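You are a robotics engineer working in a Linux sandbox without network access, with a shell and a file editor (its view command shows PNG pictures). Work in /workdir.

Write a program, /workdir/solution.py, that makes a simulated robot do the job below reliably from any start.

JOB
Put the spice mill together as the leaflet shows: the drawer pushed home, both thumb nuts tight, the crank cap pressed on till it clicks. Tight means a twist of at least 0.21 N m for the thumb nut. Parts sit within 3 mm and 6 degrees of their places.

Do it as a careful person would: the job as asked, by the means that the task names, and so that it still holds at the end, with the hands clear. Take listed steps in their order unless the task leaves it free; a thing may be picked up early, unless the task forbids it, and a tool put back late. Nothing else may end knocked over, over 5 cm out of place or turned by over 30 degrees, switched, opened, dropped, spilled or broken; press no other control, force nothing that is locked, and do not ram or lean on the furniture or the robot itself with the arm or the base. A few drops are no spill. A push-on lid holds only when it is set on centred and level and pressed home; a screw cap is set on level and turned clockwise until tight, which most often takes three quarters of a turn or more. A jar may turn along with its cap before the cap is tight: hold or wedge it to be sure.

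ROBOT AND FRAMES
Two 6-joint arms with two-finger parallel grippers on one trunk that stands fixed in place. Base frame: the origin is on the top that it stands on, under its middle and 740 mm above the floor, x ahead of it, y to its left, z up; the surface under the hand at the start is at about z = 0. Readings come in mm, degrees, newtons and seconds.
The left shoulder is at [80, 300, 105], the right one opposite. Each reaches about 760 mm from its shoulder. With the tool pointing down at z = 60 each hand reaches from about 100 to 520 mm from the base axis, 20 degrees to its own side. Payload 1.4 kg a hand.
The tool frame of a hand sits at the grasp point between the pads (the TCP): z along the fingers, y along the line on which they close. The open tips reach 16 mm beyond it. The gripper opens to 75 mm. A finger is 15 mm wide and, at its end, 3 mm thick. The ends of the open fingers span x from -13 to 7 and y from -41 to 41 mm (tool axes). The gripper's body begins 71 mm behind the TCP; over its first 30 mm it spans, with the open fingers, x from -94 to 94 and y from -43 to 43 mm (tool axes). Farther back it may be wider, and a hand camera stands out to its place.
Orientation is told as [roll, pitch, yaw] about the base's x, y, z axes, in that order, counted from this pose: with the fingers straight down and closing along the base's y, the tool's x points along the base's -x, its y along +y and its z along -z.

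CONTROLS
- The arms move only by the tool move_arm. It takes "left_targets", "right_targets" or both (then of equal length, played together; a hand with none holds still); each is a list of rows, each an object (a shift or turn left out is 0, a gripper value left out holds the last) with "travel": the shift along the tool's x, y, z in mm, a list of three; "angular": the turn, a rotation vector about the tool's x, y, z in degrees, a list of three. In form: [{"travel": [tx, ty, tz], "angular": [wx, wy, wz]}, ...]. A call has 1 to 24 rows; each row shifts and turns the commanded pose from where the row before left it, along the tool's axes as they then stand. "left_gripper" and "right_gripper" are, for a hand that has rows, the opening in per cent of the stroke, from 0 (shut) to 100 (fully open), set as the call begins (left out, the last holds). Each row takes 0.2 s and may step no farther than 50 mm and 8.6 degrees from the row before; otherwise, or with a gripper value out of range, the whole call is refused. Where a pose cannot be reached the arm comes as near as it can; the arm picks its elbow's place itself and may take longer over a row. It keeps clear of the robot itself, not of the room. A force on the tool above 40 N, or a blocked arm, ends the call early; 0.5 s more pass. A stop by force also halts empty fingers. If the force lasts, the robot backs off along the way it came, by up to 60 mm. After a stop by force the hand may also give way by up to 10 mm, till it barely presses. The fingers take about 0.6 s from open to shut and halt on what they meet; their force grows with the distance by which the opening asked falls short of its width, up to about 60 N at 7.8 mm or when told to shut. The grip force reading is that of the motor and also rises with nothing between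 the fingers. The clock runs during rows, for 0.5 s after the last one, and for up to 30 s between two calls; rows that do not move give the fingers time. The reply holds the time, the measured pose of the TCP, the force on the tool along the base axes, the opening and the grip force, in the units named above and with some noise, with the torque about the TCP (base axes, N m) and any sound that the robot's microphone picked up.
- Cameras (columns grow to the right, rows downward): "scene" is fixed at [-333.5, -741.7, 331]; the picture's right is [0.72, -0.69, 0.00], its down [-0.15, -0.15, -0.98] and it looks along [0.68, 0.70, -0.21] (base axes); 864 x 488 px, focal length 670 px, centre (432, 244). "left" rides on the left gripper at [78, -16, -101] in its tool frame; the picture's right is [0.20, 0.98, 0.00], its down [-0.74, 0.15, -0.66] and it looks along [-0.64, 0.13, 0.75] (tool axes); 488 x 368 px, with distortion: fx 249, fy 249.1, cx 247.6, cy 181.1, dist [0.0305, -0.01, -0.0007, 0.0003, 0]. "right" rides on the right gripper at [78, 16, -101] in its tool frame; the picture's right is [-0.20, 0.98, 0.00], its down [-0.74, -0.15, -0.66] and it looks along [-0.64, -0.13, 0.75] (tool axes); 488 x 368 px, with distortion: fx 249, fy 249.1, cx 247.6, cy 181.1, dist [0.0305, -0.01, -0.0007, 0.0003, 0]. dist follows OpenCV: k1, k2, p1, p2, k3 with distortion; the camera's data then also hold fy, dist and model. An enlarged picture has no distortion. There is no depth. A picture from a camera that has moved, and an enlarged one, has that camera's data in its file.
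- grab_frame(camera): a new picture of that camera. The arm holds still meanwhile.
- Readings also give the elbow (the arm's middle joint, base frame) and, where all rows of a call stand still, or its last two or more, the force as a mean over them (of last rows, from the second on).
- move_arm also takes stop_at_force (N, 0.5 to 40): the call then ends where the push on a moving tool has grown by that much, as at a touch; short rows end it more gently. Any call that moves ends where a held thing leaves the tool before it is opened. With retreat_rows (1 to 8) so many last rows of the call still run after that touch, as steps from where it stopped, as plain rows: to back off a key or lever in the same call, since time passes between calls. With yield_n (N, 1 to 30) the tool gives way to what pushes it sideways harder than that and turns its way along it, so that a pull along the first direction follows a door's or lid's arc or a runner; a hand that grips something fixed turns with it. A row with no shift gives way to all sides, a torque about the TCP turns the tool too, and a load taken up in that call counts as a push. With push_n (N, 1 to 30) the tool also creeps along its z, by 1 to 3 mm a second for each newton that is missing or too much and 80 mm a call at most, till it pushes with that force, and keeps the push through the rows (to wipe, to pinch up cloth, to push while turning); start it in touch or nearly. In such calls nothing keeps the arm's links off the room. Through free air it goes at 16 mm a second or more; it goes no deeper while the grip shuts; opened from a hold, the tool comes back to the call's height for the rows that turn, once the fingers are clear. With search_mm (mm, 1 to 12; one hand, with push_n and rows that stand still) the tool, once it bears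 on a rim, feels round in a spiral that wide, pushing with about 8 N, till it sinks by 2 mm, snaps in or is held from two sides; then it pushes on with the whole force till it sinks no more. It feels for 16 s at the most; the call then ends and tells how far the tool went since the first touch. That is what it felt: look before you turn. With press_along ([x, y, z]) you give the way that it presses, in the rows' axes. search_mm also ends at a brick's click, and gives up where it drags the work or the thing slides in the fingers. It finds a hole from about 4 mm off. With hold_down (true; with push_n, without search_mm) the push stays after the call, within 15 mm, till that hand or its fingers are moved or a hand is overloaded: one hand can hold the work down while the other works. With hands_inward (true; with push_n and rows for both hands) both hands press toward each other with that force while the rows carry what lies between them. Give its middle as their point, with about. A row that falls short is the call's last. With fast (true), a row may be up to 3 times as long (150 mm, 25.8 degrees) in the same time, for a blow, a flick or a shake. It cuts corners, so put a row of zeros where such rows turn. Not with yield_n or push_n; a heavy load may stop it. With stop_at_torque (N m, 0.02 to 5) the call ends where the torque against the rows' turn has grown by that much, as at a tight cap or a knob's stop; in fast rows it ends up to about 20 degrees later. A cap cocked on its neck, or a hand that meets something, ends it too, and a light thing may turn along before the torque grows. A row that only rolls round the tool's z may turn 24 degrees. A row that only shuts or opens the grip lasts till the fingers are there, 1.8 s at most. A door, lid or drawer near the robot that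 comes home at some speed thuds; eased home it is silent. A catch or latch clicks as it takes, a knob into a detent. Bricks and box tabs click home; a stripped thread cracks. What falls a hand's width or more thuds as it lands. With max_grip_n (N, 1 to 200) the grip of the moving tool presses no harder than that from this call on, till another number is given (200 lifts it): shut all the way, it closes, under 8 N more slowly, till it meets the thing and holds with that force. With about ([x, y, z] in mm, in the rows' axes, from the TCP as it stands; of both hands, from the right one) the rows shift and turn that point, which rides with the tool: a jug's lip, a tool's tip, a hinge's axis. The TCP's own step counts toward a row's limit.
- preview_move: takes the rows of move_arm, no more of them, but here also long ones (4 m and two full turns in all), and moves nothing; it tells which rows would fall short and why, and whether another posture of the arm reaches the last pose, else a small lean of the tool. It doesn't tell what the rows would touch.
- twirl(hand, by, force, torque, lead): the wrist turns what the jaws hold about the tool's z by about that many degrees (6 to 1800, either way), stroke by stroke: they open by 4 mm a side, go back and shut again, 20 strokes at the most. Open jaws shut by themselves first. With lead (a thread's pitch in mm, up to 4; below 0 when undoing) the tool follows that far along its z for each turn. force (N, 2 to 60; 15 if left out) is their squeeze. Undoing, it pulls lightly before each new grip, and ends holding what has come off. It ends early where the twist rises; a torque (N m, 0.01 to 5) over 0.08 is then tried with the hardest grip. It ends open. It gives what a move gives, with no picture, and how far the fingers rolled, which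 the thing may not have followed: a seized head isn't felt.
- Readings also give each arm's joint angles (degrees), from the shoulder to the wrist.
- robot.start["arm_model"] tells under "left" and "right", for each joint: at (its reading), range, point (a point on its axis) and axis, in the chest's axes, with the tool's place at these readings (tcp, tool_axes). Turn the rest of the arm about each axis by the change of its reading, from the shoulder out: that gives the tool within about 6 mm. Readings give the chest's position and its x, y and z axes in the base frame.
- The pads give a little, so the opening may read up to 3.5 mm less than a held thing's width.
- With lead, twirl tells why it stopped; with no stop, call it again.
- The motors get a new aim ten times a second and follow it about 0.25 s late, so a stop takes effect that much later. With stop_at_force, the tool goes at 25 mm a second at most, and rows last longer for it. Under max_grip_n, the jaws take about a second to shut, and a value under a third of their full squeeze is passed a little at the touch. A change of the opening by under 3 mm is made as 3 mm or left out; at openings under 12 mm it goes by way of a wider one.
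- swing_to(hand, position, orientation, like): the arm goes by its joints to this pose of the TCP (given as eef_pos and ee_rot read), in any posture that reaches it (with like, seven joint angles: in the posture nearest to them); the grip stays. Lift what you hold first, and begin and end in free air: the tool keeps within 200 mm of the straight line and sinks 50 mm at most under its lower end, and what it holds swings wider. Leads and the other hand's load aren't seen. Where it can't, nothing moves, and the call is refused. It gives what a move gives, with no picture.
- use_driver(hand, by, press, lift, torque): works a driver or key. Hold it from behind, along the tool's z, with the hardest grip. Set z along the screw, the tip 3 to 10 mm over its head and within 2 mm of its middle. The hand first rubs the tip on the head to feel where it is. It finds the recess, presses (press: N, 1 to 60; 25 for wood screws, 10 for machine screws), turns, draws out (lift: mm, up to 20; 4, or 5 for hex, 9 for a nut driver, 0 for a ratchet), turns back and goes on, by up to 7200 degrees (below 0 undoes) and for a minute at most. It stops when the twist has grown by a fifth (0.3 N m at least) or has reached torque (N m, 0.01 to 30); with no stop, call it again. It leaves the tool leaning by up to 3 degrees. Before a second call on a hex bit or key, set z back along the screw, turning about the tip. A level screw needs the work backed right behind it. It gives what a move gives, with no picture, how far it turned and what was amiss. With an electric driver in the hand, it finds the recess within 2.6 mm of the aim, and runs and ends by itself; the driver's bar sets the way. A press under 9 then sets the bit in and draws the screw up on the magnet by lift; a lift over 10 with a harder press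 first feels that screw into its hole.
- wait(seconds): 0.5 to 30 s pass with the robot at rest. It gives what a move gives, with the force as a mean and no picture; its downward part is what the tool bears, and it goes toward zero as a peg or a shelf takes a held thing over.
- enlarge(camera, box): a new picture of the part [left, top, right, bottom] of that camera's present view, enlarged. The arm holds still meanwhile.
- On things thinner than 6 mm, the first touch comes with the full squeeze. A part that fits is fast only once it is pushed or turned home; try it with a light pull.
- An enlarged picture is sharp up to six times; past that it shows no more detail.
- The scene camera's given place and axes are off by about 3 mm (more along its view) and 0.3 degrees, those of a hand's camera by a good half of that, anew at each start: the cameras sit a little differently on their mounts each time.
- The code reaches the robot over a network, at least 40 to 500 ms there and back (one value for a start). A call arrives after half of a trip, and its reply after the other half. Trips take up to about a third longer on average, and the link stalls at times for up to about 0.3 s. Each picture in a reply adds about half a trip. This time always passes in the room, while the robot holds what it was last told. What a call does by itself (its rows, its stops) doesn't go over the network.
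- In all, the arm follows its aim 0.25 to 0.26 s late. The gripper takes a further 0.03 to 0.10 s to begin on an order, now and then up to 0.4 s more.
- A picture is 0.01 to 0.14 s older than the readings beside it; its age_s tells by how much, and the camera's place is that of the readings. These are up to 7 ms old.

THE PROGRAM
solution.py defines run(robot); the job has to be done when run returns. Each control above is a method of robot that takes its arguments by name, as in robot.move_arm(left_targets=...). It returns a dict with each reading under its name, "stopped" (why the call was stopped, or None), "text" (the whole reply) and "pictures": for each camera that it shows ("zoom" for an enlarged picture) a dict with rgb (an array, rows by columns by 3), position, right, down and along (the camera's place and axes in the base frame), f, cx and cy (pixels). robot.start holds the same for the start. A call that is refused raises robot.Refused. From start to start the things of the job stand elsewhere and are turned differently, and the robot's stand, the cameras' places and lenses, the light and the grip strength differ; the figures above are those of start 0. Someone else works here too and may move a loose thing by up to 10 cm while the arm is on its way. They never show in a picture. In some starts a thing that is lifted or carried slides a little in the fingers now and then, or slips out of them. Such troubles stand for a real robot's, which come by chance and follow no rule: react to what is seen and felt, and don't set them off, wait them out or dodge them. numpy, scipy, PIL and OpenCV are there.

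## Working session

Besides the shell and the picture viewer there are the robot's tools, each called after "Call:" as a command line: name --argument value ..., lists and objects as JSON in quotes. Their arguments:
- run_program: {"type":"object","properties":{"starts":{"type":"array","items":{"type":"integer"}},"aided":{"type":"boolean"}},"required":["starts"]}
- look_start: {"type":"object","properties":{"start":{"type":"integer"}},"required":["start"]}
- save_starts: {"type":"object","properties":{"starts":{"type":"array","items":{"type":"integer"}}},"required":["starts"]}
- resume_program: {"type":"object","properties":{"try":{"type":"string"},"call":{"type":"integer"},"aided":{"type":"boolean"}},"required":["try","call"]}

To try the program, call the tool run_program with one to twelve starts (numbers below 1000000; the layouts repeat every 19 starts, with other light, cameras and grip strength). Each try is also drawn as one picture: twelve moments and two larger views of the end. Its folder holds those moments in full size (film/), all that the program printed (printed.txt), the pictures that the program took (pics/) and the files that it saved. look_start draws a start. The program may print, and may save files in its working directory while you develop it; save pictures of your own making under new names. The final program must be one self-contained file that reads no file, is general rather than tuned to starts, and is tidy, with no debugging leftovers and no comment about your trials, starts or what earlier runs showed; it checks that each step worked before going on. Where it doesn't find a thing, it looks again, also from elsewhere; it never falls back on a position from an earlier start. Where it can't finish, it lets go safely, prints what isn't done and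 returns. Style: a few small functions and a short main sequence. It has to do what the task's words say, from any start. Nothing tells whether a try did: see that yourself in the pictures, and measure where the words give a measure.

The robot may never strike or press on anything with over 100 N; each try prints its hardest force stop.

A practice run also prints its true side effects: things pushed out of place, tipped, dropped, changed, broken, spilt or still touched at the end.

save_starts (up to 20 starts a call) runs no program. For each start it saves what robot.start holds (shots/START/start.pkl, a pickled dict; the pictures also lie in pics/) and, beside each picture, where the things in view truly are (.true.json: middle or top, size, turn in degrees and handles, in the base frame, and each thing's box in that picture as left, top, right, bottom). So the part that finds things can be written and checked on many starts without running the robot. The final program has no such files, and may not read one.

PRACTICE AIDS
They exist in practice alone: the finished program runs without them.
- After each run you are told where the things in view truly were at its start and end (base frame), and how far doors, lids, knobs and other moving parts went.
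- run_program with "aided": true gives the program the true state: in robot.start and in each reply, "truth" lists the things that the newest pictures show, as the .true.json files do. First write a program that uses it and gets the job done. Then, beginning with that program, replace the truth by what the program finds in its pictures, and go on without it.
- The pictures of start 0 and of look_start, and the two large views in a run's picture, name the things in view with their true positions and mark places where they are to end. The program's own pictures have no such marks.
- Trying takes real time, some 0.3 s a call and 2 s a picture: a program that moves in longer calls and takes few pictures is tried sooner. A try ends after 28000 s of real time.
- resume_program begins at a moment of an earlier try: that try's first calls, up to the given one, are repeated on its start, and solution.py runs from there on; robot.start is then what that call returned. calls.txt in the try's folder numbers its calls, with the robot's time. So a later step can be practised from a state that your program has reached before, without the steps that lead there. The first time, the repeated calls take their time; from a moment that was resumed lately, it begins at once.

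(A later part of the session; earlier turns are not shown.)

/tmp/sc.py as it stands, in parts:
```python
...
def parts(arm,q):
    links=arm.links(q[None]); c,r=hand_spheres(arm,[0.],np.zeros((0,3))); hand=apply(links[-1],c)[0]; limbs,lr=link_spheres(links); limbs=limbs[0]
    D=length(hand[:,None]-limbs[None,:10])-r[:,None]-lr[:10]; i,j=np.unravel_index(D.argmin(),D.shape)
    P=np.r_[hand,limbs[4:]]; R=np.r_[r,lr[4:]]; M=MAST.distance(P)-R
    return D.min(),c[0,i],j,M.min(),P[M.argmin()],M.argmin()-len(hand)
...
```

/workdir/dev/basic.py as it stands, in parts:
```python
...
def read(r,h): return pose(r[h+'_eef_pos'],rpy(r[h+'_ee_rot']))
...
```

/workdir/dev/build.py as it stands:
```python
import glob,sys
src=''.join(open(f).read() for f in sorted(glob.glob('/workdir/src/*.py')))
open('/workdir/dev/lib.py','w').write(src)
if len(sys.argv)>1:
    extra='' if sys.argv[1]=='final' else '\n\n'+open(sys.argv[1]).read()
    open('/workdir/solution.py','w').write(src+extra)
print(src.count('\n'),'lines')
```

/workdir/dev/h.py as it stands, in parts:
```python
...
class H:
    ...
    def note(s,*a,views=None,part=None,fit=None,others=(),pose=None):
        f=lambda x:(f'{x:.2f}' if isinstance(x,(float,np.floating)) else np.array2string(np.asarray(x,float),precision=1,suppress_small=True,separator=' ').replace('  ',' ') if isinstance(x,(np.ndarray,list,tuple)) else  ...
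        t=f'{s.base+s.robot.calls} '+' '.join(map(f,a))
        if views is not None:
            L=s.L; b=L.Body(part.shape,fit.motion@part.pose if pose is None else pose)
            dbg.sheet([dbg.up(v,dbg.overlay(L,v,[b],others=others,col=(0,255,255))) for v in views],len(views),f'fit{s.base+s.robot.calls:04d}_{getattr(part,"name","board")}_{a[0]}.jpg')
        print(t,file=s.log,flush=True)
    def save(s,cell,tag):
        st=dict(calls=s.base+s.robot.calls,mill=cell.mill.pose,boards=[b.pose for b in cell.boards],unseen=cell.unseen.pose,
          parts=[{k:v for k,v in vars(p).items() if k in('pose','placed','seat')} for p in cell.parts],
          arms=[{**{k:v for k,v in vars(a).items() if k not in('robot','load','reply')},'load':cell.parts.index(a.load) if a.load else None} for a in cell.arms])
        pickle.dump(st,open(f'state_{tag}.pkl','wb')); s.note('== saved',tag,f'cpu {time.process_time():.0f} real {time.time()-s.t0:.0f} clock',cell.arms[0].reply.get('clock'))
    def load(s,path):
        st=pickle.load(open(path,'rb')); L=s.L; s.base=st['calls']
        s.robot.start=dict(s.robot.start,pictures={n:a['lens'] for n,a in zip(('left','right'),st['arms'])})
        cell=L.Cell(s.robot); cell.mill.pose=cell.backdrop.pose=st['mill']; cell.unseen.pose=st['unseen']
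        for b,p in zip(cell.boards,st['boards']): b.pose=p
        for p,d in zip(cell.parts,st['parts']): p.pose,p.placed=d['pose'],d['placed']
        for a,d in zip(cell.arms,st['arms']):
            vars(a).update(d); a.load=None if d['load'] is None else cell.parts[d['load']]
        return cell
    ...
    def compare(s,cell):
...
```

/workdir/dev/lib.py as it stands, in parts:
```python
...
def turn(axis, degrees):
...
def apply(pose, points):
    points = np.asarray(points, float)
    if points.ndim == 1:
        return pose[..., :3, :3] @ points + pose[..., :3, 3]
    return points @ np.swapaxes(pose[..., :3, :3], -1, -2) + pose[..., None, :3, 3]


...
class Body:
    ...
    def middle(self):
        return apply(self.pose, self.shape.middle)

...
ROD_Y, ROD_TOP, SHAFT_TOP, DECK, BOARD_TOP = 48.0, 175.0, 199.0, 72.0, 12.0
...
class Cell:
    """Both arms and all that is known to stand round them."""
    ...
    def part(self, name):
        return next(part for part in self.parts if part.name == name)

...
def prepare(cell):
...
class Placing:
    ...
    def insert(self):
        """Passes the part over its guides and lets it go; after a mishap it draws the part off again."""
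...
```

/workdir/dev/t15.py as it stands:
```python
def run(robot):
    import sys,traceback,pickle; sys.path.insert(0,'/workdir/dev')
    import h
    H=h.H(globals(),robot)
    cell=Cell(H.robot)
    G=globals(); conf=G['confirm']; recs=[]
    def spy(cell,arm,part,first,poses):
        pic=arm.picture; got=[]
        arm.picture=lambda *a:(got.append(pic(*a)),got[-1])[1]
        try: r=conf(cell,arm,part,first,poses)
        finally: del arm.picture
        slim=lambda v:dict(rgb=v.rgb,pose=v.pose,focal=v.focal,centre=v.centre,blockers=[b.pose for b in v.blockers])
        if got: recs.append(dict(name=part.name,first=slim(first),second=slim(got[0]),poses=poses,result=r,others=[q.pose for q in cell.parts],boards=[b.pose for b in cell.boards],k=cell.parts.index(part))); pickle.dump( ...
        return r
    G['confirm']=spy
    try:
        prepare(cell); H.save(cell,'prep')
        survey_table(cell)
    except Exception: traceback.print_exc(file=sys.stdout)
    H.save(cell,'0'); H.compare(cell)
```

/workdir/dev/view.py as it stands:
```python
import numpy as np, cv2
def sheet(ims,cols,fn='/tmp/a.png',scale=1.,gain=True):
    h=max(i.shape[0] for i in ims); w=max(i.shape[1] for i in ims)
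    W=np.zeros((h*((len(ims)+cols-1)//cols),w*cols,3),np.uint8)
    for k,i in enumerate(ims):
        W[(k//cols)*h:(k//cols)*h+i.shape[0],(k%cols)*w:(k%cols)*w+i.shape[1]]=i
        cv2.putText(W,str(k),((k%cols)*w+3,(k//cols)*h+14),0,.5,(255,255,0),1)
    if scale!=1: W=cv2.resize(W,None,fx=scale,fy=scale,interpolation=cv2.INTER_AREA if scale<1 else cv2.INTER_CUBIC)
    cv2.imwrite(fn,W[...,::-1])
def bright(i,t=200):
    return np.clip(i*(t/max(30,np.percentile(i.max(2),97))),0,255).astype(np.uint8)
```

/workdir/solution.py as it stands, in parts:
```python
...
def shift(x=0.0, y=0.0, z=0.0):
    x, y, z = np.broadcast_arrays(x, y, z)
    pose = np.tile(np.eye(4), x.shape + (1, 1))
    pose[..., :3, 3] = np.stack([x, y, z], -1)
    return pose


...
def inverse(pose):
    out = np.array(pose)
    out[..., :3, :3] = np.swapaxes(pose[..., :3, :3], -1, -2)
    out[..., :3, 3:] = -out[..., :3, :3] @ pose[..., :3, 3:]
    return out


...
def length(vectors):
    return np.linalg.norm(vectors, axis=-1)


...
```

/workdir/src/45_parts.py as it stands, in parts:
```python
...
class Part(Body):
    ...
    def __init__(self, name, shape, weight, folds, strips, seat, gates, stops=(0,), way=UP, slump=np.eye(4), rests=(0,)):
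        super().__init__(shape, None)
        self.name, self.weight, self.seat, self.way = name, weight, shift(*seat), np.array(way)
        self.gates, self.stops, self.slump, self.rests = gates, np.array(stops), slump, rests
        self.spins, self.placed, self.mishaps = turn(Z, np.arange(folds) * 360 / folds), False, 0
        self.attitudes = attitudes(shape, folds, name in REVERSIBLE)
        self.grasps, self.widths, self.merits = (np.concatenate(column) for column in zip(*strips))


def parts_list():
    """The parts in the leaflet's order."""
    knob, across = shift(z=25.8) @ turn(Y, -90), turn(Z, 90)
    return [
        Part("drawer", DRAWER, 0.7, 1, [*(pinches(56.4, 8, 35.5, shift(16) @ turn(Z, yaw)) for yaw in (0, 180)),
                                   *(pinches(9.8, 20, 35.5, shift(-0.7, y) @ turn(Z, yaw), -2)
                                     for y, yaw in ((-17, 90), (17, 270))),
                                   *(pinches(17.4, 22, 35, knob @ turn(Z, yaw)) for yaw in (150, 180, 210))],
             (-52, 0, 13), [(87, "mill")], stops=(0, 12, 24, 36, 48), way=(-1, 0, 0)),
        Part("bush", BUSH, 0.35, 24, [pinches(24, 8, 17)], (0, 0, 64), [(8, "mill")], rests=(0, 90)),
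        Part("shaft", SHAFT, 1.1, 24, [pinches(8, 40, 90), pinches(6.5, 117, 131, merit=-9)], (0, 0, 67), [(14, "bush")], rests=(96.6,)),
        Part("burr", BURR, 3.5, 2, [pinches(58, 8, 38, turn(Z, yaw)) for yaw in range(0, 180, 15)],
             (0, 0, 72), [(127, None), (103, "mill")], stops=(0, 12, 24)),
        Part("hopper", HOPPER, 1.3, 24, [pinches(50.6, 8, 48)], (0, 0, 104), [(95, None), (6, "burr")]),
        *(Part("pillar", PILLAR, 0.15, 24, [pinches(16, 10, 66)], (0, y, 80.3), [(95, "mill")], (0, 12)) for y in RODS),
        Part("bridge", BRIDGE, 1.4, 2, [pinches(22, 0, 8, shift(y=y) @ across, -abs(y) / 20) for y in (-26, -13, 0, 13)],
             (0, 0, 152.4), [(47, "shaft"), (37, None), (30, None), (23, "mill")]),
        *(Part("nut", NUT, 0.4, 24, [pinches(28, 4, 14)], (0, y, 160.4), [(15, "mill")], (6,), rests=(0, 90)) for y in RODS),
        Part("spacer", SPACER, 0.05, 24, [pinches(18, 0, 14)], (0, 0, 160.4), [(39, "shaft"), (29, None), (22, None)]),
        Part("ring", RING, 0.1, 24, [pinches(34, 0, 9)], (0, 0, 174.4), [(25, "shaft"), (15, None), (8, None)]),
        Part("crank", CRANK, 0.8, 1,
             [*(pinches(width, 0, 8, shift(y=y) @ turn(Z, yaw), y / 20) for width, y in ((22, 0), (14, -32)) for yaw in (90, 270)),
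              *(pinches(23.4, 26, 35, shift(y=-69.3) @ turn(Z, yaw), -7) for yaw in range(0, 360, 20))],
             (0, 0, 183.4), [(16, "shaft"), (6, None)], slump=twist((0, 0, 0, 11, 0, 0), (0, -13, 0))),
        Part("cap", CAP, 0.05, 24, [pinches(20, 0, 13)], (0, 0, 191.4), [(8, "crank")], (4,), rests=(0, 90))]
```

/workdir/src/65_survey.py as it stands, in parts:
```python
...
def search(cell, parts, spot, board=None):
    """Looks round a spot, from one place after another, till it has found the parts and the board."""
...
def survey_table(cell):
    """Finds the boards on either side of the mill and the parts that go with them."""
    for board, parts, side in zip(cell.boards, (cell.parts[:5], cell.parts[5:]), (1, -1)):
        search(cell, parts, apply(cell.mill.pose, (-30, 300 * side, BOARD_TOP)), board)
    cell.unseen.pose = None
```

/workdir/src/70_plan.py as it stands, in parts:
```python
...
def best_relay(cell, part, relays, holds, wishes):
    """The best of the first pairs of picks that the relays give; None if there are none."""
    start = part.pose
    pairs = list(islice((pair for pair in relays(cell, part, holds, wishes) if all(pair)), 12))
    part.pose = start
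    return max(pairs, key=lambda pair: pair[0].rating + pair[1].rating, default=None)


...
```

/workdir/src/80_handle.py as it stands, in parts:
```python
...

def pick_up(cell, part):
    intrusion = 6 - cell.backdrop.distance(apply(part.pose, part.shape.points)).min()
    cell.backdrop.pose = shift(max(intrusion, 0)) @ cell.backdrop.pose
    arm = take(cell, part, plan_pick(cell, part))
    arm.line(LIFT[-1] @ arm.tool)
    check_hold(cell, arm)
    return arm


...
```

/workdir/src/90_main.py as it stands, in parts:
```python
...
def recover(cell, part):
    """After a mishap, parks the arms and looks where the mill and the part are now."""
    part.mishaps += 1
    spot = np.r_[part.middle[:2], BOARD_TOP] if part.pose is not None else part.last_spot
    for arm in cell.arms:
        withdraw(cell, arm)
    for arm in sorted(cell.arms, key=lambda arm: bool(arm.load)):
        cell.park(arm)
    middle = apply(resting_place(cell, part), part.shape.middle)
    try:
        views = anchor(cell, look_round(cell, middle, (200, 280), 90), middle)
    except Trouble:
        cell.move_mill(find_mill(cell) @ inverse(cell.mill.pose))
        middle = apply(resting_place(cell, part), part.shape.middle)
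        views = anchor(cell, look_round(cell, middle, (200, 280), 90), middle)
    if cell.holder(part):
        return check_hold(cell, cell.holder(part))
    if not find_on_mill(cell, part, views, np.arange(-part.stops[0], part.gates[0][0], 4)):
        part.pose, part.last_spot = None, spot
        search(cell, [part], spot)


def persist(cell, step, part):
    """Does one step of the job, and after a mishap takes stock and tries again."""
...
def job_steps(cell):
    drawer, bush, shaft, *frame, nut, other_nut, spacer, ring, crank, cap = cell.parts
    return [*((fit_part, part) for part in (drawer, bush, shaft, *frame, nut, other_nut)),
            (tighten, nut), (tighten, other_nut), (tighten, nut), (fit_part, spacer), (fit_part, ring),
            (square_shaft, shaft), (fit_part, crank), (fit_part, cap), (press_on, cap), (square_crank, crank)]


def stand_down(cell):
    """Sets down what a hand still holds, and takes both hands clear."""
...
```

```bash
cd /workdir; cat dev/dbg.py | head -70; python3 - <<'E'
def sub(f,a,b,n=1):
    s=open(f).read(); assert s.count(a)>=1,(f,a); assert n!=1 or s.count(a)==1,(f,a,s.count(a)); open(f,'w').write(s.replace(a,b))
sub('src/45_parts.py',"turn(Z, yaw), -7)","turn(Z, yaw), -11)")
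sub('src/70_plan.py',"if all(pair)), 12))","if all(pair)), 8))")
sub('src/45_parts.py','''        self.spins, self.placed, self.mishaps = turn(Z, np.arange(folds) * 360 / folds), False, 0
''','''        self.spins = turn(Z, np.arange(folds) * 360 / folds)
        self.placed, self.mishaps, self.haunt = False, 0, None
''')
sub('src/65_survey.py','''        search(cell, parts, apply(cell.mill.pose, (-30, 300 * side, BOARD_TOP)), board)
''','''        for part in parts:
            part.haunt = apply(cell.mill.pose, (-30, 300 * side, BOARD_TOP))
        with suppress(Trouble):  # what is missing is sought again when its turn comes
            search(cell, parts, parts[0].haunt, board)
''')
sub('src/80_handle.py','''def pick_up(cell, part):
''','''def pick_up(cell, part):
    if part.pose is None:
        search(cell, [part], part.haunt)
''')
sub('src/90_main.py','''    spot = np.r_[part.middle[:2], BOARD_TOP] if part.pose is not None else part.last_spot
''','''    if part.pose is not None:
        part.haunt = np.r_[part.middle[:2], BOARD_TOP]
''')
sub('src/90_main.py','''        part.pose, part.last_spot = None, spot
        search(cell, [part], spot)
''','''        part.pose = None
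''')
open('src/90_main.py','a').write('''

def run(robot):
    cell = Cell(robot)
    steps = job_steps(cell)
    try:
        prepare(cell)
        survey_table(cell)
        while steps:
            persist(cell, *steps[0])
            steps.pop(0)
        print("The spice mill is put together.")
    except Trouble as trouble:
        print(f"Given up: {trouble}. Not done:", ", ".join(f"{step.__name__} ({part.name})" for step, part in steps))
    stand_down(cell)
''')
E
```

```text
import numpy as np, cv2, pickle, time
from view import *
np.set_printoptions(precision=2,suppress=True,linewidth=170)
def overlay(L,view,bodies,scale=1,others=(),col=(255,0,255),im=None):
    if im is None:
        im=bright(view.rgb); im=cv2.resize(im,None,fx=scale,fy=scale,interpolation=cv2.INTER_CUBIC)
    for b in bodies:
        i=view.edges(b.shape,b.pose,[o for o in list(bodies)+list(others) if o is not b])
        if len(i):
            for u in (view.project(L.apply(b.pose,b.shape.points[i]))+.5)*scale-.5: 
                x,y=int(round(u[0])),int(round(u[1]))
                if 0<=x<im.shape[1] and 0<=y<im.shape[0]: im[y,x]=col
    return im
def up(view,im):
    return np.ascontiguousarray(im[::-1,::-1]) if view.pose[2,1]>0 else im
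def label(im,t):
    im=np.ascontiguousarray(im); cv2.putText(im,t,(3,im.shape[0]-6),0,.45,(255,255,0),1); return im
MILLXY={s:((337.5 if s<2 else 387.5),y) for s,y in enumerate([10,110,110,-40,10,110,10,10,-190,-190,-190,60,60,-90,-40,110,110,10,110])}
def startno():
    import os
    return int(os.getcwd().split('start')[-1].split('_')[0])
class Spy:
    "forwards calls, keeps the newest truth"
    def __init__(s,robot): s.r=robot; s.start=robot.start; s.Refused=robot.Refused; s.truth=[]; s.calls=0; s.texts=open('texts.txt','w'); s.take(robot.start)
    def take(s,rep):
        new=[t for t in rep.get('truth',[]) if 'size' in t]
        for t in new:
            same=[o for o in s.truth if o['name']==t['name']]
            two=t['name'] in('thumb nut','black pillar')
            if same and (not two or len(same)==2 or min(np.linalg.norm(np.subtract(o['centre'],t['centre'])) for o in same)<5):
                s.truth.remove(min(same,key=lambda o:np.linalg.norm(np.subtract(o['centre'],t['centre']))))
            s.truth.append(t)
    def __getattr__(s,n):
        f=getattr(s.r,n)
        def g(**k):
            r=f(**k); s.calls+=1; s.take(r); s.texts.write(f'{s.calls} {n} '+str({a:b for a,b in k.items() if 'targets' not in a})+' '+r['text'].replace('\n',' | ')+'\n'); s.texts.flush(); return r
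        return g
def to_mine(L,cell):
    x,y=MILLXY[startno()%19]
    return cell.mill.pose@L.inverse(L.shift(x,y))
```

```bash
cd /workdir; cat >> dev/h.py <<'E'
    def errors(s,cell,parts):
        L=s.L; T=s.robot.truth; m=[t for t in T if t['name']=='mill body']
        if not m: return 'no truth'
        m=m[0]; M=L.shift(*m['centre'][:2])@L.turn(L.Z,m['yaw']+90)@L.shift(16.5); out=[]
        for p in parts:
            ts=[t for t in T if truth.NAMES.get(t['name'])==p.name]
            if not ts: continue
            want=L.apply(p.seat,p.shape.middle); t=min(ts,key=lambda t:L.length(L.apply(L.inverse(M),t['centre'])-want))
            e=L.apply(L.inverse(M),t['centre'])-want
            out.append(f"{p.name} {np.round(e).astype(int)} t{t['tilt']}"+(f" y{t['yaw']-m['yaw']:.0f}" if len(p.spins)<3 else ''))
        return ' | '.join(out)+f" mill {m['centre'][:2]} {m['yaw']}"
E
cat > dev/t16.py <<'E'
def run(robot):
    import sys,traceback,pickle,json; sys.path.insert(0,'/workdir/dev')
    import h
    H=h.H(globals(),robot); O=json.load(open('/workdir/dev/opts.json')); O={**O,**O.get(str(H.S),{})}
    cell=None
    try:
        if 'state' in O: cell=H.load(O['state'])
        else:
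            cell=Cell(H.robot); prepare(cell); H.save(cell,'prep'); survey_table(cell); H.save(cell,'s0'); H.compare(cell)
        for k,(step,part) in enumerate(job_steps(cell)):
            if O.get('first',0)<=k<O.get('last',99) and not (step is tighten and O.get('skip')):
                persist(cell,step,part); H.note('TRUE',H.errors(cell,[part])); H.save(cell,f's{k+1}')
    except Exception: traceback.print_exc(file=sys.stdout,limit=-4)
    stand_down(cell)
    H.save(cell,'end'); print(H.errors(cell,[p for p in cell.parts if p.placed])); print('calls',H.robot.calls,'real',round(h.time.time()-H.t0))
E
sed -i "s/if k in('pose','placed','seat')/if k in('pose','placed','haunt','mishaps')/; s/for p,d in zip(cell.parts,st\['parts'\]): p.pose,p.placed=d\['pose'\],d\['placed'\]/for p,d in zip(cell.parts,st['parts']): vars(p).update({k:v for k,v in d.items() if k!='seat'})/" dev/h.py
echo '{"skip":1}' > dev/opts.json; python3 dev/build.py dev/t16.py; python3 -m pyflakes solution.py 2>/dev/null | grep -v "'note'"
```

```text
1906 lines
```

Call:
run_program --starts '[4,8]' --aided true

```text
start 4: the program ran to its end; ended at 433 s after 173 calls; force stops 0; side effects: none; picture: runs/047_start4/film.png
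truly, at the start (base frame, mm): spice drawer middle [243.0, 359.0, 35.0], turned -159.0 degrees; brass bush middle [209.0, 224.0, 9.0], turned -64.0 degrees; burr shaft middle [499.0, 265.0, 78.0], turned -157.0 degrees; ring burr middle [480.0, 366.0, 31.0], turned -146.0 degrees; copper hopper middle [493.0, 197.0, 36.0], turned 156.0 degrees; black pillar middle [473.0, -310.0, 48.0], turned -90.0 degrees; black pillar middle [473.0, -370.0, 48.0], turned -90.0 degrees; bridge bar middle [273.0, -260.0, 24.0], turned -90.0 degrees; white spacer middle [326.0, -274.0, 19.0], turned 159.0 degrees; red grind ring middle [196.0, -417.0, 5.0], turned -156.0 degrees; mill crank middle [408.0, -250.0, 41.0], turned -90.0 degrees; thumb nut middle [495.0, -419.0, 13.0], turned -170.0 degrees; thumb nut middle [427.0, -325.0, 19.0], turned -168.0 degrees; red crank cap middle [341.0, -172.0, 21.0], turned -168.0 degrees; cream burr board middle [372.0, 311.0, 14.0], turned -92.0 degrees; cream parts board middle [373.0, -290.0, 13.0], turned -90.0 degrees
truly, at the end (base frame, mm): spice drawer middle [341.0, 10.0, 35.0], turned -89.0 degrees; brass bush middle [209.0, 224.0, 9.0], turned -64.0 degrees; ring burr middle [480.0, 366.0, 31.0], turned -146.0 degrees; black pillar middle [473.0, -310.0, 48.0], turned -90.0 degrees; black pillar middle [473.0, -370.0, 48.0], turned -90.0 degrees; bridge bar middle [273.0, -260.0, 24.0], turned -90.0 degrees; white spacer middle [326.0, -274.0, 19.0], turned 159.0 degrees; red grind ring middle [196.0, -417.0, 5.0], turned -156.0 degrees; mill crank middle [408.0, -250.0, 41.0], turned -90.0 degrees; thumb nut middle [495.0, -419.0, 13.0], turned -170.0 degrees; thumb nut middle [427.0, -325.0, 19.0], turned -168.0 degrees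; red crank cap middle [341.0, -172.0, 21.0], turned -168.0 degrees; cream burr board middle [372.0, 311.0, 14.0], turned -92.0 degrees; cream parts board middle [373.0, -290.0, 13.0], turned -90.0 degrees
calls 104 cpu 114 real 290 board [11  0] | board [3 0] | drawer [ 5 -2  0] | bush [ 3 -3  0] | shaft [ 2 -2  0] | burr [ 3 -2  0] | hopper [ 3 -2  0] | pillar [ 1 -1  0] | pillar [2 0 0] | bridge [1 0 0] | nut [ 1 -2  0] | nut [1 0 0] | spacer [ 1 -1  0] | ring [ 2 -1  0] | crank [ 1 -1  0] | cap [1 0 0]
drawer: the right arm finds no place to look from
drawer: the drawer is not seen in its place
drawer: the left arm finds no place to look from
drawer: the left arm finds no place to look from
drawer: the left arm finds no place to look from
drawer: the left arm finds no place to look from
Traceback (most recent call last):
  File "solution.py", line 1920, in run
    persist(cell,step,part); H.note('TRUE',H.errors(cell,[part])); H.save(cell,f's{k+1}')
    ~~~~~~~^^^^^^^^^^^^^^^^
  File "solution.py", line 1859, in persist
    raise Trouble(f"{step.__name__} failed for the {part.name}")
<run_path>.Trouble: fit_part failed for the drawer
 mill [371.0, 10.0] -90.0
calls 173 real 438

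start 8: the program ran to its end; ended at 1119 s after 391 calls; force stops 0; side effects: mill ring on the floor; picture: runs/047_start8/film.png
truly, at the start (base frame, mm): spice drawer middle [257.0, 170.0, 35.0], turned -79.0 degrees; brass bush middle [210.0, -37.0, 9.0], turned 72.0 degrees; burr shaft middle [507.0, 0.0, 78.0], turned -19.0 degrees; ring burr middle [483.0, 241.0, 28.0], turned -158.0 degrees; copper hopper middle [377.0, 167.0, 36.0], turned 94.0 degrees; black pillar middle [473.0, -510.0, 48.0], turned -90.0 degrees; black pillar middle [473.0, -570.0, 48.0], turned -90.0 degrees; bridge bar middle [273.0, -460.0, 24.0], turned -90.0 degrees; white spacer middle [420.0, -580.0, 19.0], turned 27.0 degrees; red grind ring middle [166.0, -594.0, 5.0], turned -82.0 degrees; mill crank middle [408.0, -450.0, 41.0], turned -90.0 degrees; thumb nut middle [350.0, -409.0, 19.0], turned 67.0 degrees; thumb nut middle [339.0, -501.0, 19.0], turned 138.0 degrees; red crank cap middle [508.0, -562.0, 21.0], turned -64.0 degrees; cream burr board middle [373.0, 110.0, 14.0], turned -90.0 degrees; cream parts board middle [373.0, -490.0, 13.0], turned -90.0 degrees
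truly, at the end (base frame, mm): spice drawer middle [179.0, -194.0, 20.0], turned -84.0 degrees; brass bush middle [388.0, -190.0, 73.0], turned -126.0 degrees; burr shaft middle [388.0, -190.0, 133.0], turned -34.0 degrees; copper hopper middle [377.0, 167.0, 36.0], turned 94.0 degrees; black pillar middle [473.0, -510.0, 48.0], turned -90.0 degrees; black pillar middle [473.0, -570.0, 48.0], turned -90.0 degrees; bridge bar middle [273.0, -460.0, 24.0], turned -90.0 degrees; white spacer middle [420.0, -580.0, 19.0], turned 27.0 degrees; red grind ring middle [166.0, -594.0, 5.0], turned -82.0 degrees; mill crank middle [408.0, -450.0, 41.0], turned -90.0 degrees; thumb nut middle [350.0, -409.0, 19.0], turned 67.0 degrees; thumb nut middle [339.0, -501.0, 19.0], turned 138.0 degrees; red crank cap middle [508.0, -562.0, 21.0], turned -64.0 degrees; cream parts board middle [373.0, -490.0, 13.0], turned -90.0 degrees; mill body middle [371.0, -190.0, 87.0], turned -90.0 degrees; cream burr board middle [373.0, 110.0, 14.0], turned -90.0 degrees
truly, parts that move: brown carton back bottom flap turns from 90 (shut) to 0 (open) degrees: 0 at the start, 0 to 0 on the way, 0 at the end
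calls 106 cpu 112 real 304 board [1 0] | board [ 0 -4] | drawer [1 0 0] | bush [1 0 0] | shaft [0 1 0] | burr [3 0 4] tilt 15/18 | hopper [1 0 0] | pillar [2 0 0] | pillar [ 3 -1  0] | bridge [ 2 -1  0] | nut [ 2 -1  0] | nut [ 2 -2  0] | spacer [ 2 -1  0] | ring [ 2 -2  0] | crank [2 0 0] | cap [ 3 -1  0]
drawer: there is no place to set the drawer down
drawer: there is no place to set the drawer down
drawer: there is no place to set the drawer down
drawer: there is no place to set the drawer down
drawer: the drawer is not seen in its place
burr: the left arm stopped: stopped in row 6 (left hand): the held thing left the tool; the commanded pose is now the measured one
burr: the burr is not where it was
burr: not to be found: burr
burr: the burr is not where it was
burr: the burr is not where it was
burr: the burr is not between the fingers
Traceback (most recent call last):
  File "solution.py", line 1920, in run
    persist(cell,step,part); H.note('TRUE',H.errors(cell,[part])); H.save(cell,f's{k+1}')
    ~~~~~~~^^^^^^^^^^^^^^^^
  File "solution.py", line 1859, in persist
    raise Trouble(f"{step.__name__} failed for the {part.name}")
<run_path>.Trouble: fit_part failed for the burr
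drawer [-182   -4  -16] t173 y6 | bush [0 0 0] t0 | shaft [0 0 0] t0 | burr [ 254  737 -802] t90 y-15 mill [371.0, -190.0] -90.0
calls 391 real 1129
```

```bash
cd /workdir/runs; sed -n '/saved s0/,$p' 047_start4/notes.txt | cut -c1-190; echo; sed -n '/saved s0/,$p' 047_start8/notes.txt | grep -v -E ' (slides|anchor|slid|mill) ' | cut -c1-190
```

```text
104 == saved s0 cpu 114 real 290 clock 164.70
104 pick drawer left 21.39 [ 0.1 -0.2 -1. ] -0.21
108 slid [-1.7 -1.7 0.9]
108 fit drawer 0.56 [56.4] [ 0.1 0.4 0.6 0.1 -0.4 -0.1]
110 slid [ 0.3 -0.4 0.7]
110 fit drawer 0.54 [52.6] [-0.2 0.5 0.2 -0.  0.  0.3]
113 at grasp [-0. -0.4 0.5 0.2 0.2 -0.1] [-23.  0.  43.1]
114 gripped 16.50 17.40 46.90 [-0.  0.2 0.5 0.1 0.2 0. ]
116 slid [-0.8 -0.5 0.1]
116 fit drawer 0.67 [68.2] [-0.2 0.4 0.5 0. -1.3 0.1]
116 place 4.62 24
120 slid [-0. 0. -0.]
120 fit drawer 0.65 [67.1] [-0.2 -0.1 0.2 -0.1 -0.1 -0.1]
120 place 4.62 24
126 TROUBLE drawer the right arm finds no place to look from
136 slides [0.7 0.7] [1.1 0.2 1.4] [ 0.4 -0.2 0.3]
136 mill 0.61 [ 0.2 0.  0.  0.  0. -0.1]
136 anchor 0.65 [ 0. -0. -0.1 0.1 0.1 -0.1]
136 anchor 0.62 [-0.3 -0.3 0.2 0.  0.  0.1]
137 slid [0. 0.4 0.2]
137 fit drawer 0.68 [69.7] [ 0.4 -0.3 -0.5 0.1 0.1 0.1]
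137 place 4.62 24
141 slid [-0. 0. -0.]
141 fit drawer 0.63 [65.7] [-0.4 -0.3 0.2 -0.  0.1 -0.2]
141 place 4.62 24
147 slides [0.7 0.6 0.6] [0.5 1.1 1. ] [-0.5 0.2 0.5] [-2.1 0.  0.4]
147 mill 0.50 [ 0. -0.1 -0.  0. -0. -0. ]
147 anchor 0.60 [-0.2 -0.1 -0.3 0.  0.  0. ]
147 anchor 0.57 [-0.3 0.6 0.2 -0.1 0. -0.1]
147 anchor 0.50 [ 0.  0.5 -0.1 -0. -0. -0. ]
147 fit drawer 0.48 [43.6 47. 63. ] [-1.4 -0.2 -1.1 -0.5 0.6 -0.2]
147 miss [-7.2 1. -0.6] [0. 0.] [-0.5 0.4 -0. ]
151 lined [-1.3 0.7 0.1]
152 hop 0 87 [ 5.  1.5 -0.2] [-1.  0.8 0.6]
153 seated [-19.9 -0.8  1.6] [-2.  2.5 -0.8]
157 slides [0.7 0.6] [ 0.9 -0.9 0.9] [-1.7 -0.1 -0.1]
157 mill 0.52 [ 0.2 0.3 0.  0.  0. -0.2]
157 anchor 0.60 [-0.6 -0.1 0.5 0.  0.1 0. ]
157 anchor 0.56 [-0.2 0.2 -0.2 0.  0. -0. ]
157 result drawer 0.23 [23.4 20.9] [-23.9 -0.2 -0.6  0.  -0.5  0.2]
157 TROUBLE drawer the drawer is not seen in its place
161 TROUBLE drawer the left arm finds no place to look from
164 TROUBLE drawer the left arm finds no place to look from
169 TROUBLE drawer the left arm finds no place to look from
172 TROUBLE drawer the left arm finds no place to look from
173 == saved end cpu 142 real 438 clock 432.80

106 == saved s0 cpu 112 real 304 clock 209.20
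106 pick drawer right 24.08 [ 0.5 0.1 -0.9] -0.50
110 fit drawer 0.64 [66.5] [-1.6 -0.5 0.9 -0.1 0.4 -0.4]
112 fit drawer 0.61 [62.6] [-0.6 -0.  0.  0.1 0.1 0.1]
116 at grasp [ 1.5 0.2 1.2 0.1 0.1 -0.1] [-16.  -0.  43.6]
117 gripped 16.80 17.40 48.80 [ 1.6 0.1 1.1 0.2 0. -0.1]
119 fit drawer 0.69 [69.4] [-1.1 -0.  0.6 -0. -0.1 0. ]
119 place 8.10 0
121 fit drawer 0.23 [20.5] [-0.1 0.1 -0.4 -0.2 -0.2 0.5]
121 fit drawer 0.18 [22.3] [ 0.1 0.1 0.  0.1 -0.2 0. ]
121 fit drawer 0.25 [29.] [-0.4 1. -0.2 0.4 0.4 1.1]
121 fit drawer 0.25 [29.7] [-0.1 0.  0.2 0.  0.4 0.2]
121 fit drawer 0.31 [17.9] [ 0. -0.2 0.4 -0.7 -0.1 -0.2]
121 fit drawer 0.34 [34.2] [ 0.1 -0.1 0.1 -0.6 0.3 1. ]
121 fit drawer 0.38 [40.7] [ 0.3 -0.1 -0.1 0.4 -0.2 0.2]
121 fit drawer 0.27 [19.4] [-0.  0.1 -0.1 -0. -1.6 0.2]
121 place -inf 0
121 TROUBLE drawer there is no place to set the drawer down
128 fit drawer 0.29 [17.2] [-0. -0.3 -0.4 -0.4 -0.3 -0.3]
128 fit drawer 0.36 [34.3] [ 0.4 -0.5 0.5 -0.7 1.2 -0.3]
128 fit drawer 0.20 [17.7] [ 0.1 0.1 0.2 -0.  0.1 -0.2]
128 fit drawer 0.27 [21.6] [-0.2 0.2 -0.4 0.3 -1.1 -0.2]
128 fit drawer 0.29 [30.2] [ 0.3 0.2 -0.1 -0.6 -0.8 -0.1]
128 fit drawer 0.25 [17.] [ 0.2 -0.2 -0.1 -0.3 0.2 -0.6]
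128 fit drawer 0.27 [12.2] [-0.3 0.6 -0.4 -0.3 -0.1 -0.7]
128 fit drawer 0.25 [26.7] [ 0.  0.4 -0.2 0.3 0.7 1.1]
128 place -inf 0
128 place -inf 0
128 TROUBLE drawer there is no place to set the drawer down
137 fit drawer 0.25 [0.] [-0.  0.2 -0.2 -0.4 0.1 -0.1]
137 fit drawer 0.27 [26.8] [-0.2 0.2 0.1 -0.2 0.6 0.3]
137 fit drawer 0.23 [16.8] [-0.1 0.1 -0.1 0.3 -0. -0.3]
137 fit drawer 0.23 [20.6] [ 0.4 -0.3 0.2 0.6 0.4 -0.6]
137 fit drawer 0.14 [15.7] [ 0.1 -0.2 0.  0.6 0.5 0. ]
137 fit drawer 0.21 [22.4] [ 0.1 -0.1 0.1 0.9 0.1 0.2]
137 fit drawer 0.20 [16.3] [ 0. -0.2 -0.1 -0.4 -0.1 -0.1]
137 fit drawer 0.28 [26.] [ 0.2 -0.2 0.2 0.  0.3 -1.1]
137 place -inf 0
137 place -inf 0
137 TROUBLE drawer there is no place to set the drawer down
146 fit drawer 0.17 [0.] [-0.  0.1 -0.3 0.8 -0.3 -0.3]
146 fit drawer 0.11 [0.] [-0.1 0.2 -0.2 0.6 -0.1 -0.2]
146 fit drawer 0.16 [0.] [-0.1 0.2 0.1 0.9 0.6 -0.4]
146 fit drawer 0.07 [0.] [-0. -0.  0.1 -0.3 0.2 0. ]
146 fit drawer 0.14 [0.] [-0.1 0.2 -0.3 1.1 0.2 -0.2]
146 fit drawer 0.12 [0.] [-0.  0.  0.  0.1 0.2 -0.2]
146 fit drawer 0.16 [12.1] [-0.2 0.2 0.5 0.7 0.9 0.1]
146 fit drawer 0.05 [0.] [-0. -0.  0.2 -0.5 0.6 -0.1]
146 place -inf 0
146 place -inf 0
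146 TROUBLE drawer there is no place to set the drawer down
155 fit drawer 0.26 [31.] [ 0.1 -0.1 0.3 0.2 0.2 -0.3]
155 fit drawer 0.26 [29.8] [-0.1 0.1 0.2 0.2 0.6 -0.3]
155 fit drawer 0.26 [11.8] [-0.1 0.1 0.1 0.6 0.5 -0.6]
155 fit drawer 0.33 [34.6] [0. 0. 0. 0. 0.5 0.3]
155 fit drawer 0.28 [23.7] [-0.1 0.3 0.8 -0.1 1.3 -0.6]
155 fit drawer 0.26 [21.3] [-0.1 0.3 0.1 -0.2 0.1 -1.8]
155 fit drawer 0.31 [26.7] [ 0.  0.2 0.2 -0.  0.6 0.1]
155 fit drawer 0.23 [17.] [-0.1 0.2 -0.  0.1 0.3 -0.7]
155 place 2.59 48
159 fit drawer 0.23 [16.6] [ 0. -0. -0.  0.1 -0.2 0.1]
159 fit drawer 0.21 [10.9] [ 0.  0.  0. -0.  0.2 0.1]
159 fit drawer 0.20 [18.3] [-0.  0.1 0.1 0.  0.3 -0.4]
159 fit drawer 0.24 [21.] [-0.  0.2 -0.1 -0.2 -0.2 -0.5]
159 fit drawer 0.23 [18.1] [-0.1 0.2 -0.1 0.2 -0.1 -0.5]
159 fit drawer 0.14 [7.] [-0.1 -0. -0.1 0.4 -0.8 -0.4]
159 fit drawer 0.28 [30.1] [ 0.1 -0.3 0.4 -0.2 -0.  0.5]
159 fit drawer 0.21 [16.2] [-0.1 -0.2 -0.1 0.7 -0.6 0.6]
159 place 2.59 48
166 fit drawer 0.13 [12.5 13.1 8.4] [ 1.1 0.6 -0.8 0.8 1.8 -1.7]
166 miss [-15.9 -7.1 -8. ] [0. 0.] [-0.7 4.4 -1. ]
170 lined [-15.5 -3.4 -4.9]
171 hop 0 87 [-4. -3.5 -5.4] [-1.5 0.6 3.2]
172 hop 1 87 [ 9.3 1.5 -1.6] [-1.2 -0.6 -0.2]
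173 seated [-39.3 -0.5  2.8] [-1.6 -0.6 -0.7]
177 result drawer 0.17 [10.6 17.3] [-53.6  0.  0.6  0.7 -0.1  0.7]
177 TROUBLE drawer the drawer is not seen in its place
191 result drawer 0.28 [28.2 25. ] [ 0.2 -0.3 1.3 0.  0.4 0.1]
191 == saved s1 cpu 203 real 615 clock 575.20
191 pick bush left 4.47 [ 0.3 -0.7 -0.7] -0.74
195 fit bush 0.59 [63.8] [ 0.1 -0.2 0.1 -0.2 -0.1 -0. ]
197 fit bush 0.61 [62.9] [-0.4 0.5 0.1 0.2 0.1 -0. ]
201 at grasp [ 0.1 -1.7 0.4 0.1 -0.  0.1] [-5.2 -0.  5.5]
202 gripped 21.90 24.00 55.20 [ 0.3 -1.9 0.3 0.2 0.1 0.2]
204 fit bush 0.61 [65.2] [ 0.1 -0.  0.1 0.2 0.1 0. ]
204 place -inf 0
204 place -inf 0
204 put down bush [290.3 212.7 23.8] [-0.3 -1. -0. ]
210 pick bush left 20.30 [ 0.1 0.4 -0.9] 0.41
214 fit bush 0.60 [55.9] [-0.3 0.  1.4 0.1 -0. -0.2]
216 fit bush 0.54 [56.6] [-0.1 0.1 -0.2 0.2 -0.  0.1]
220 at grasp [ 0.1 -0.2 -0.7 -0.  0.  0.1] [16.6 -0. 18.2]
221 gripped 22.80 24.00 49.90 [-0.1 -0.2 -1.1 -0.1 0.  0.2]
223 fit bush 0.58 [60.3] [ 0.  0.2 0.5 0.  0. -0.1]
223 place 4.93 0
226 fit bush 0.62 [63.8] [ 0.1 0.2 -0. -0.1 -0.  0. ]
226 place 4.90 0
231 fit bush 0.31 [12.4 39.7] [-1.9 -0.6 0.4 -0.7 0.7 0. ]
231 miss [1.5 0.5 6.6] [0. 0.] [-0.5 0.9 0.3]
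234 lined [0.5 0.5 4. ]
235 hop 0 8 [-0.4 -1.1 -2.6] [-0.9 0.6 0.2]
236 seated [-0.8 -0.5 0.2] [-0.4 -0.5 0.8]
240 result bush 0.64 [47. 64.1] [ 0.2 1. -0.3 -0. -0.2 -0. ]
240 == saved s2 cpu 224 real 720 clock 688.90
240 pick shaft right 23.83 [ 0.7 0.4 -0.6] -0.81
246 fit shaft 0.57 [61.8] [-1. -0.9 0.3 0.6 -0.3 -0. ]
248 fit shaft 0.57 [57.3] [-0.3 0.2 0.3 -0.2 -0.3 0. ]
250 at grasp [-0.6 0.4 -0.2 -0.2 -0.2 0. ] [41.3 -0. 37.2]
251 gripped 7.20 8.00 56.00 [-0.6 0.8 -0.1 -0.3 -0.2 -0.1]
253 fit shaft 0.55 [51.9] [-0.4 -0.1 0.4 -0.2 -0.2 0.1]
253 place 7.64 0
255 fit shaft 0.51 [53.6] [-0.3 -0.4 0.4 0.1 -0.1 0. ]
255 place 7.64 0
260 fit shaft 0.47 [55.4 39.3] [-0.1 0.4 -0.7 0.  0.8 -0. ]
260 fit bush 0.63 [66.9 65.6] [ 0.4 0.3 0.1 -0.1 0.2 -0. ]
260 miss [-1.9 -2.  2.9] [0.4 0.3] [ 0.1 1.2 -0.2]
264 lined [0.9 0.4 4.2]
265 hop 0 14 [-0.9 0.5 -7.1] [ 0.3 -0.9 0.8]
266 seated [0.5 0.1 0.1] [-2.  0.3 2.4]
270 result shaft 0.62 [50.4 61.6] [ 1.1 0.5 0.  0.4 0.2 -0.1]
270 == saved s3 cpu 243 real 796 clock 747.00
270 pick burr left 16.66 [ 0.5 0.5 -0.7] -0.70
275 fit burr 0.36 [38.6] [ 0.9 1. -0.6 -2.1 2.3 -0.3]
277 fit burr 0.33 [32.8] [-0.2 0.  0.2 0.1 -0.7 0.4]
281 at grasp [-0.9 0.3 1.1 -0.1 -0.1 -0.3] [22.9 -0. 23.8]
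282 gripped 57.30 58.00 53.70 [ 0.3 0.8 0.6 -0.2 0. -0.2]
283 TROUBLE burr the left arm stopped: stopped in row 6 (left hand): the held thing left the tool; the commanded pose is now the measured one
291 result burr 0.26 [15.5 25.9] [ 1.1 -0.3 68. -0.4 0.1 0.2]
294 look 0 [475. 260. 12.] [-2.2 -1.2 9.7]
295 match burr 4.38 0.45 1 1.00 2.29 [474.1 255.4 25.9] 18.04
296 match burr 4.16 0.40 0 1.00 1.97 [473.7 251.8 28.4] 6.94
298 confirm burr 6 0.56 [60.8 56.1] 2.35 0.77 49.20 [473.9 253.7 26.5] 17.33
298 pick burr left 4.56 [ 0.3 0.3 -0.9] -0.45
302 fit burr 0.54 [58.5] [ 0.7 1.1 -1.1 0.2 0.5 -0.1]
304 fit burr 0.61 [67.] [-0.2 0.1 -0.1 -0.4 -0.2 0.4]
306 at grasp [-0.2 0.7 0.3 -0.3 -0.2 -0.1] [18.4 -0. 28.8]
307 gripped 57.90 58.00 56.00 [-0.2 -0.3 -0. -0.2 -0.3 -0.1]
309 fit burr 0.63 [68.7] [ 0.1 -0.5 0.3 -0.4 -0.8 -0.7]
309 place -inf 0
309 place -inf 0
309 put down burr [323.1 432.4 -0. ] [0. 0. 1.]
314 pick burr left 20.68 [ 0.8 -0.1 -0.6] -0.81
317 fit burr 0.17 [6.2] [ 0.2 0.1 0.3 0.3 0.1 -0. ]
317 TROUBLE burr the burr is not where it was
322 result burr 0.27 [27.  9.9] [ 1.7 0.3 67.5 0.5 -0.4 -0.6]
326 look 0 [315. 440. 12.] [ 0.4 -3.  9.5]
327 match burr 2.36 0.12 10 1.00 -0.93 [ 92.3 540.2 31.3] 20.71
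328 match burr 2.30 0.12 1 1.00 0.22 [273.2 748.  29.5] 20.54
330 look 1 [355. 440. 12.] [1.3 0. 9.9]
332 look 2 [395. 380. 12.] [-2.8 2.  9.4]
334 look 3 [455. 400. 12.] [-3.7 -2.3 9. ]
336 look 4 [260. 400. 12.] [-0.1 3.  9.5]
337 match burr 2.34 0.18 4 1.00 1.59 [235.4 450.6 24.6] 7.53
339 look 5 [455. 320. 12.] [-1.3 -0.2 9.9]
341 look 6 [475. 280. 12.] [-2.4 -1.1 9.6]
343 look 7 [435. 200. 12.] [0.1 1.5 9.9]
345 look 8 [335. 140. 12.] [ 0.1 -0.1 10. ]
347 look 9 [435. 120. 12.] [-1.6 1.4 9.8]
349 look 10 [355. 80. 12.] [-1.1 2.5 9.6]
351 look 11 [315. 60. 12.] [3.3 3.6 8.7]
351 TROUBLE burr not to be found: burr
357 result burr 0.29 [28.6 12.5] [ 0.5 0.6 88.8 -0.3 -0.2 -0.3]
357 pick burr right 16.29 [ 0.5 0.9 -0.2] -0.98
361 fit burr 0.11 [0.] [-0.6 -0.5 0.2 0.3 0.4 0.3]
361 TROUBLE burr the burr is not where it was
366 result burr 0.33 [25.1 33.4] [-0.5 -0.4 89.7 0.1 8.  0.2]
366 pick burr right 17.58 [ 1.  0. -0.1] -0.99
370 fit burr 0.15 [11.9] [ 0.3 0.8 0.3 -0.2 0.4 -0.2]
372 fit burr 0.11 [5.9] [-0.3 0.8 0.2 0.3 -0.  0.1]
372 TROUBLE burr the burr is not where it was
379 result burr 0.37 [36.9 23.6] [ -0.2  0.4 123.4  0.  0.3 -0.3]
379 pick burr right 15.46 [ 0.9 0. -0.3] -0.95
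383 fit burr 0.22 [20.] [ 0.6 0.8 0.2 -0.3 -0.6 -0.1]
385 fit burr 0.14 [6.4] [-0.2 -0.  0.3 0.5 -0.  0.1]
387 at grasp [-0.5 0.6 0.1 -0.3 -0. -0.2] [18.4 -0. 12. ]
388 gripped 48.00 58.00 0.00 [ 0.1 1. -0.1 -0.2 0.1 0. ]
388 TROUBLE burr the burr is not between the fingers
391 == saved end cpu 356 real 1129 clock 1097.50
```

View /workdir/runs/047_start8/film.png

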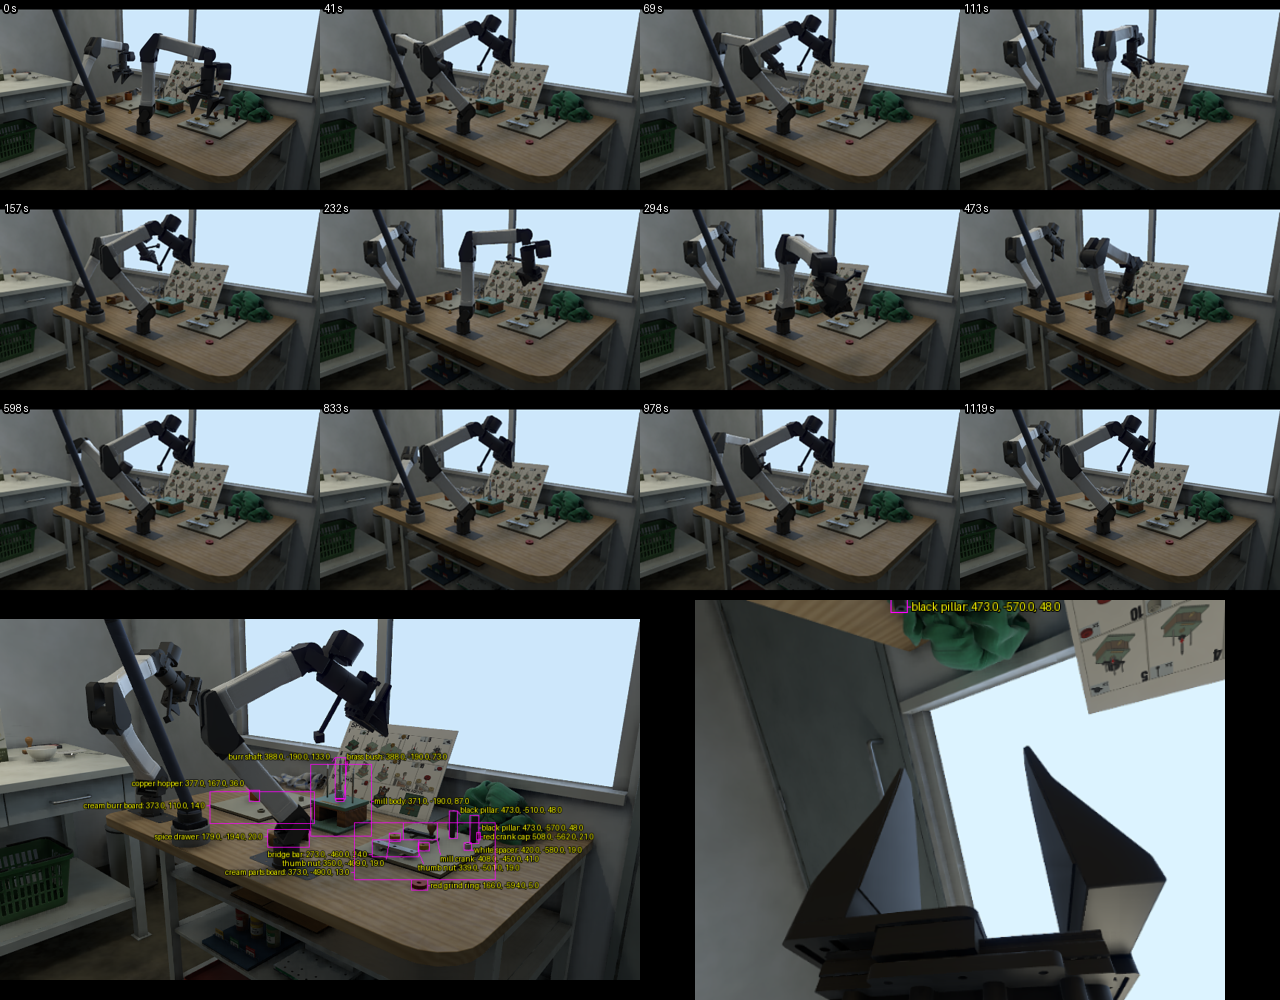

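```bash
cd /workdir/runs; python3 /tmp/m.py 2 0.7 047_start4/fit0157*result* 047_start4/fit0147* 047_start8/fit0119* 047_start8/fit0121* 047_start8/fit0177* 047_start8/fit0191_drawer* 047_start8/fit0291* 047_start8/fit0379*; cat /tmp/m.py; grep -E '^(11[89]|12[01]|28[1-3]) ' 047_start8/texts.txt | cut -c1-420
```

```text
import sys,cv2; sys.path.insert(0,'/workdir/dev')
from view import *
sc=float(sys.argv[2]); ims=[]
for f in sys.argv[3:]:
    i=cv2.imread(f)[...,::-1].copy(); cv2.putText(i,f.split('/')[-1][3:-4],(3,i.shape[0]-8),0,.6,(255,255,0),1); ims.append(i)
sheet(ims,int(sys.argv[1]),scale=sc)
118 move_arm {} clock: 327.1 | left_eef_pos: [269.8, 397.8, 307.6] | left_ee_rot: [0.1, -57.8, 24.6] | left_force: [0.0, 0.4, 0.2] | left_ft_torque: [-0.02, 0.04, -0.04] | left_finger_gap: 0.0 | left_finger_force: 39.6 | left_joint angles: [-25.2, -38.2, 0.0, 102.5, 57.8, 89.6, -0.3] | left_elbow: [-70.1, 239.0, 313.0] | right_eef_pos: [197.9, 160.0, 86.0] | right_ee_rot: [-0.7, -29.4, 13.0] | right_force: [-1.4, -5.
119 enlarge {'camera': 'right', 'box': [110, 80, 411, 307]} 1.64 times; it has an f, cx and cy of its own
120 move_arm {} clock: 332.8 | left_eef_pos: [269.8, 397.8, 307.6] | left_ee_rot: [0.1, -57.9, 24.6] | left_force: [0.9, 1.2, -0.5] | left_ft_torque: [-0.05, -0.02, -0.02] | left_finger_gap: 0.0 | left_finger_force: 39.3 | left_joint angles: [-25.2, -38.2, 0.0, 102.5, 57.8, 89.6, -0.3] | left_elbow: [-70.1, 239.0, 313.0] | right_eef_pos: [205.8, -124.3, 72.2] | right_ee_rot: [18.0, -32.6, -2.4] | right_force: [-5.9, 
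121 enlarge {'camera': 'right', 'box': [110, 80, 413, 308]} 1.63 times; it has an f, cx and cy of its own
281 move_arm {} clock: 784.0 | left_eef_pos: [479.3, 235.6, 46.8] | left_ee_rot: [-20.4, -42.9, 67.6] | left_force: [-0.9, -0.4, -0.3] | left_ft_torque: [0.04, 0.0, 0.0] | left_finger_gap: 71.7 | left_finger_force: 0.0 | left_joint angles: [18.1, 15.1, 0.0, 113.2, 21.7, 127.5, 67.2] | left_elbow: [145.0, 272.1, 360.0] | right_eef_pos: [268.8, -397.5, 313.7] | right_ee_rot: [-0.1, -58.7, -25.1] | right_force: [-0.1, 0
282 move_arm {'left_gripper': 64.0} clock: 785.4 | left_eef_pos: [478.3, 234.8, 46.2] | left_ee_rot: [-20.2, -42.8, 67.4] | left_force: [0.5, 1.3, 0.3] | left_mean force: [0.23, 0.35, 0.06] | left_ft_torque: [-0.05, 0.0, -0.01] | left_finger_gap: 57.3 | left_finger_force: 53.7 | left_joint angles: [18.2, 15.1, 0.0, 113.2, 22.0, 127.5, 67.4] | left_elbow: [144.1, 271.9, 360.2] | right_eef_pos: [268.7, -397.5, 313.8] |
283 move_arm {} clock: 787.3 | left_eef_pos: [490.0, 234.6, 108.4] | left_ee_rot: [-26.0, -43.4, 71.8] | left_force: [-1.0, 0.8, -0.9] | left_ft_torque: [-0.02, -0.03, 0.01] | left_finger_gap: 47.7 | left_finger_force: 0.0 | left_joint angles: [18.0, 10.6, 0.0, 106.0, 29.3, 128.0, 67.2] | left_elbow: [124.9, 279.0, 365.1] | right_eef_pos: [268.7, -397.5, 313.9] | right_ee_rot: [-0.1, -58.7, -25.1] | right_force: [0.9
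```

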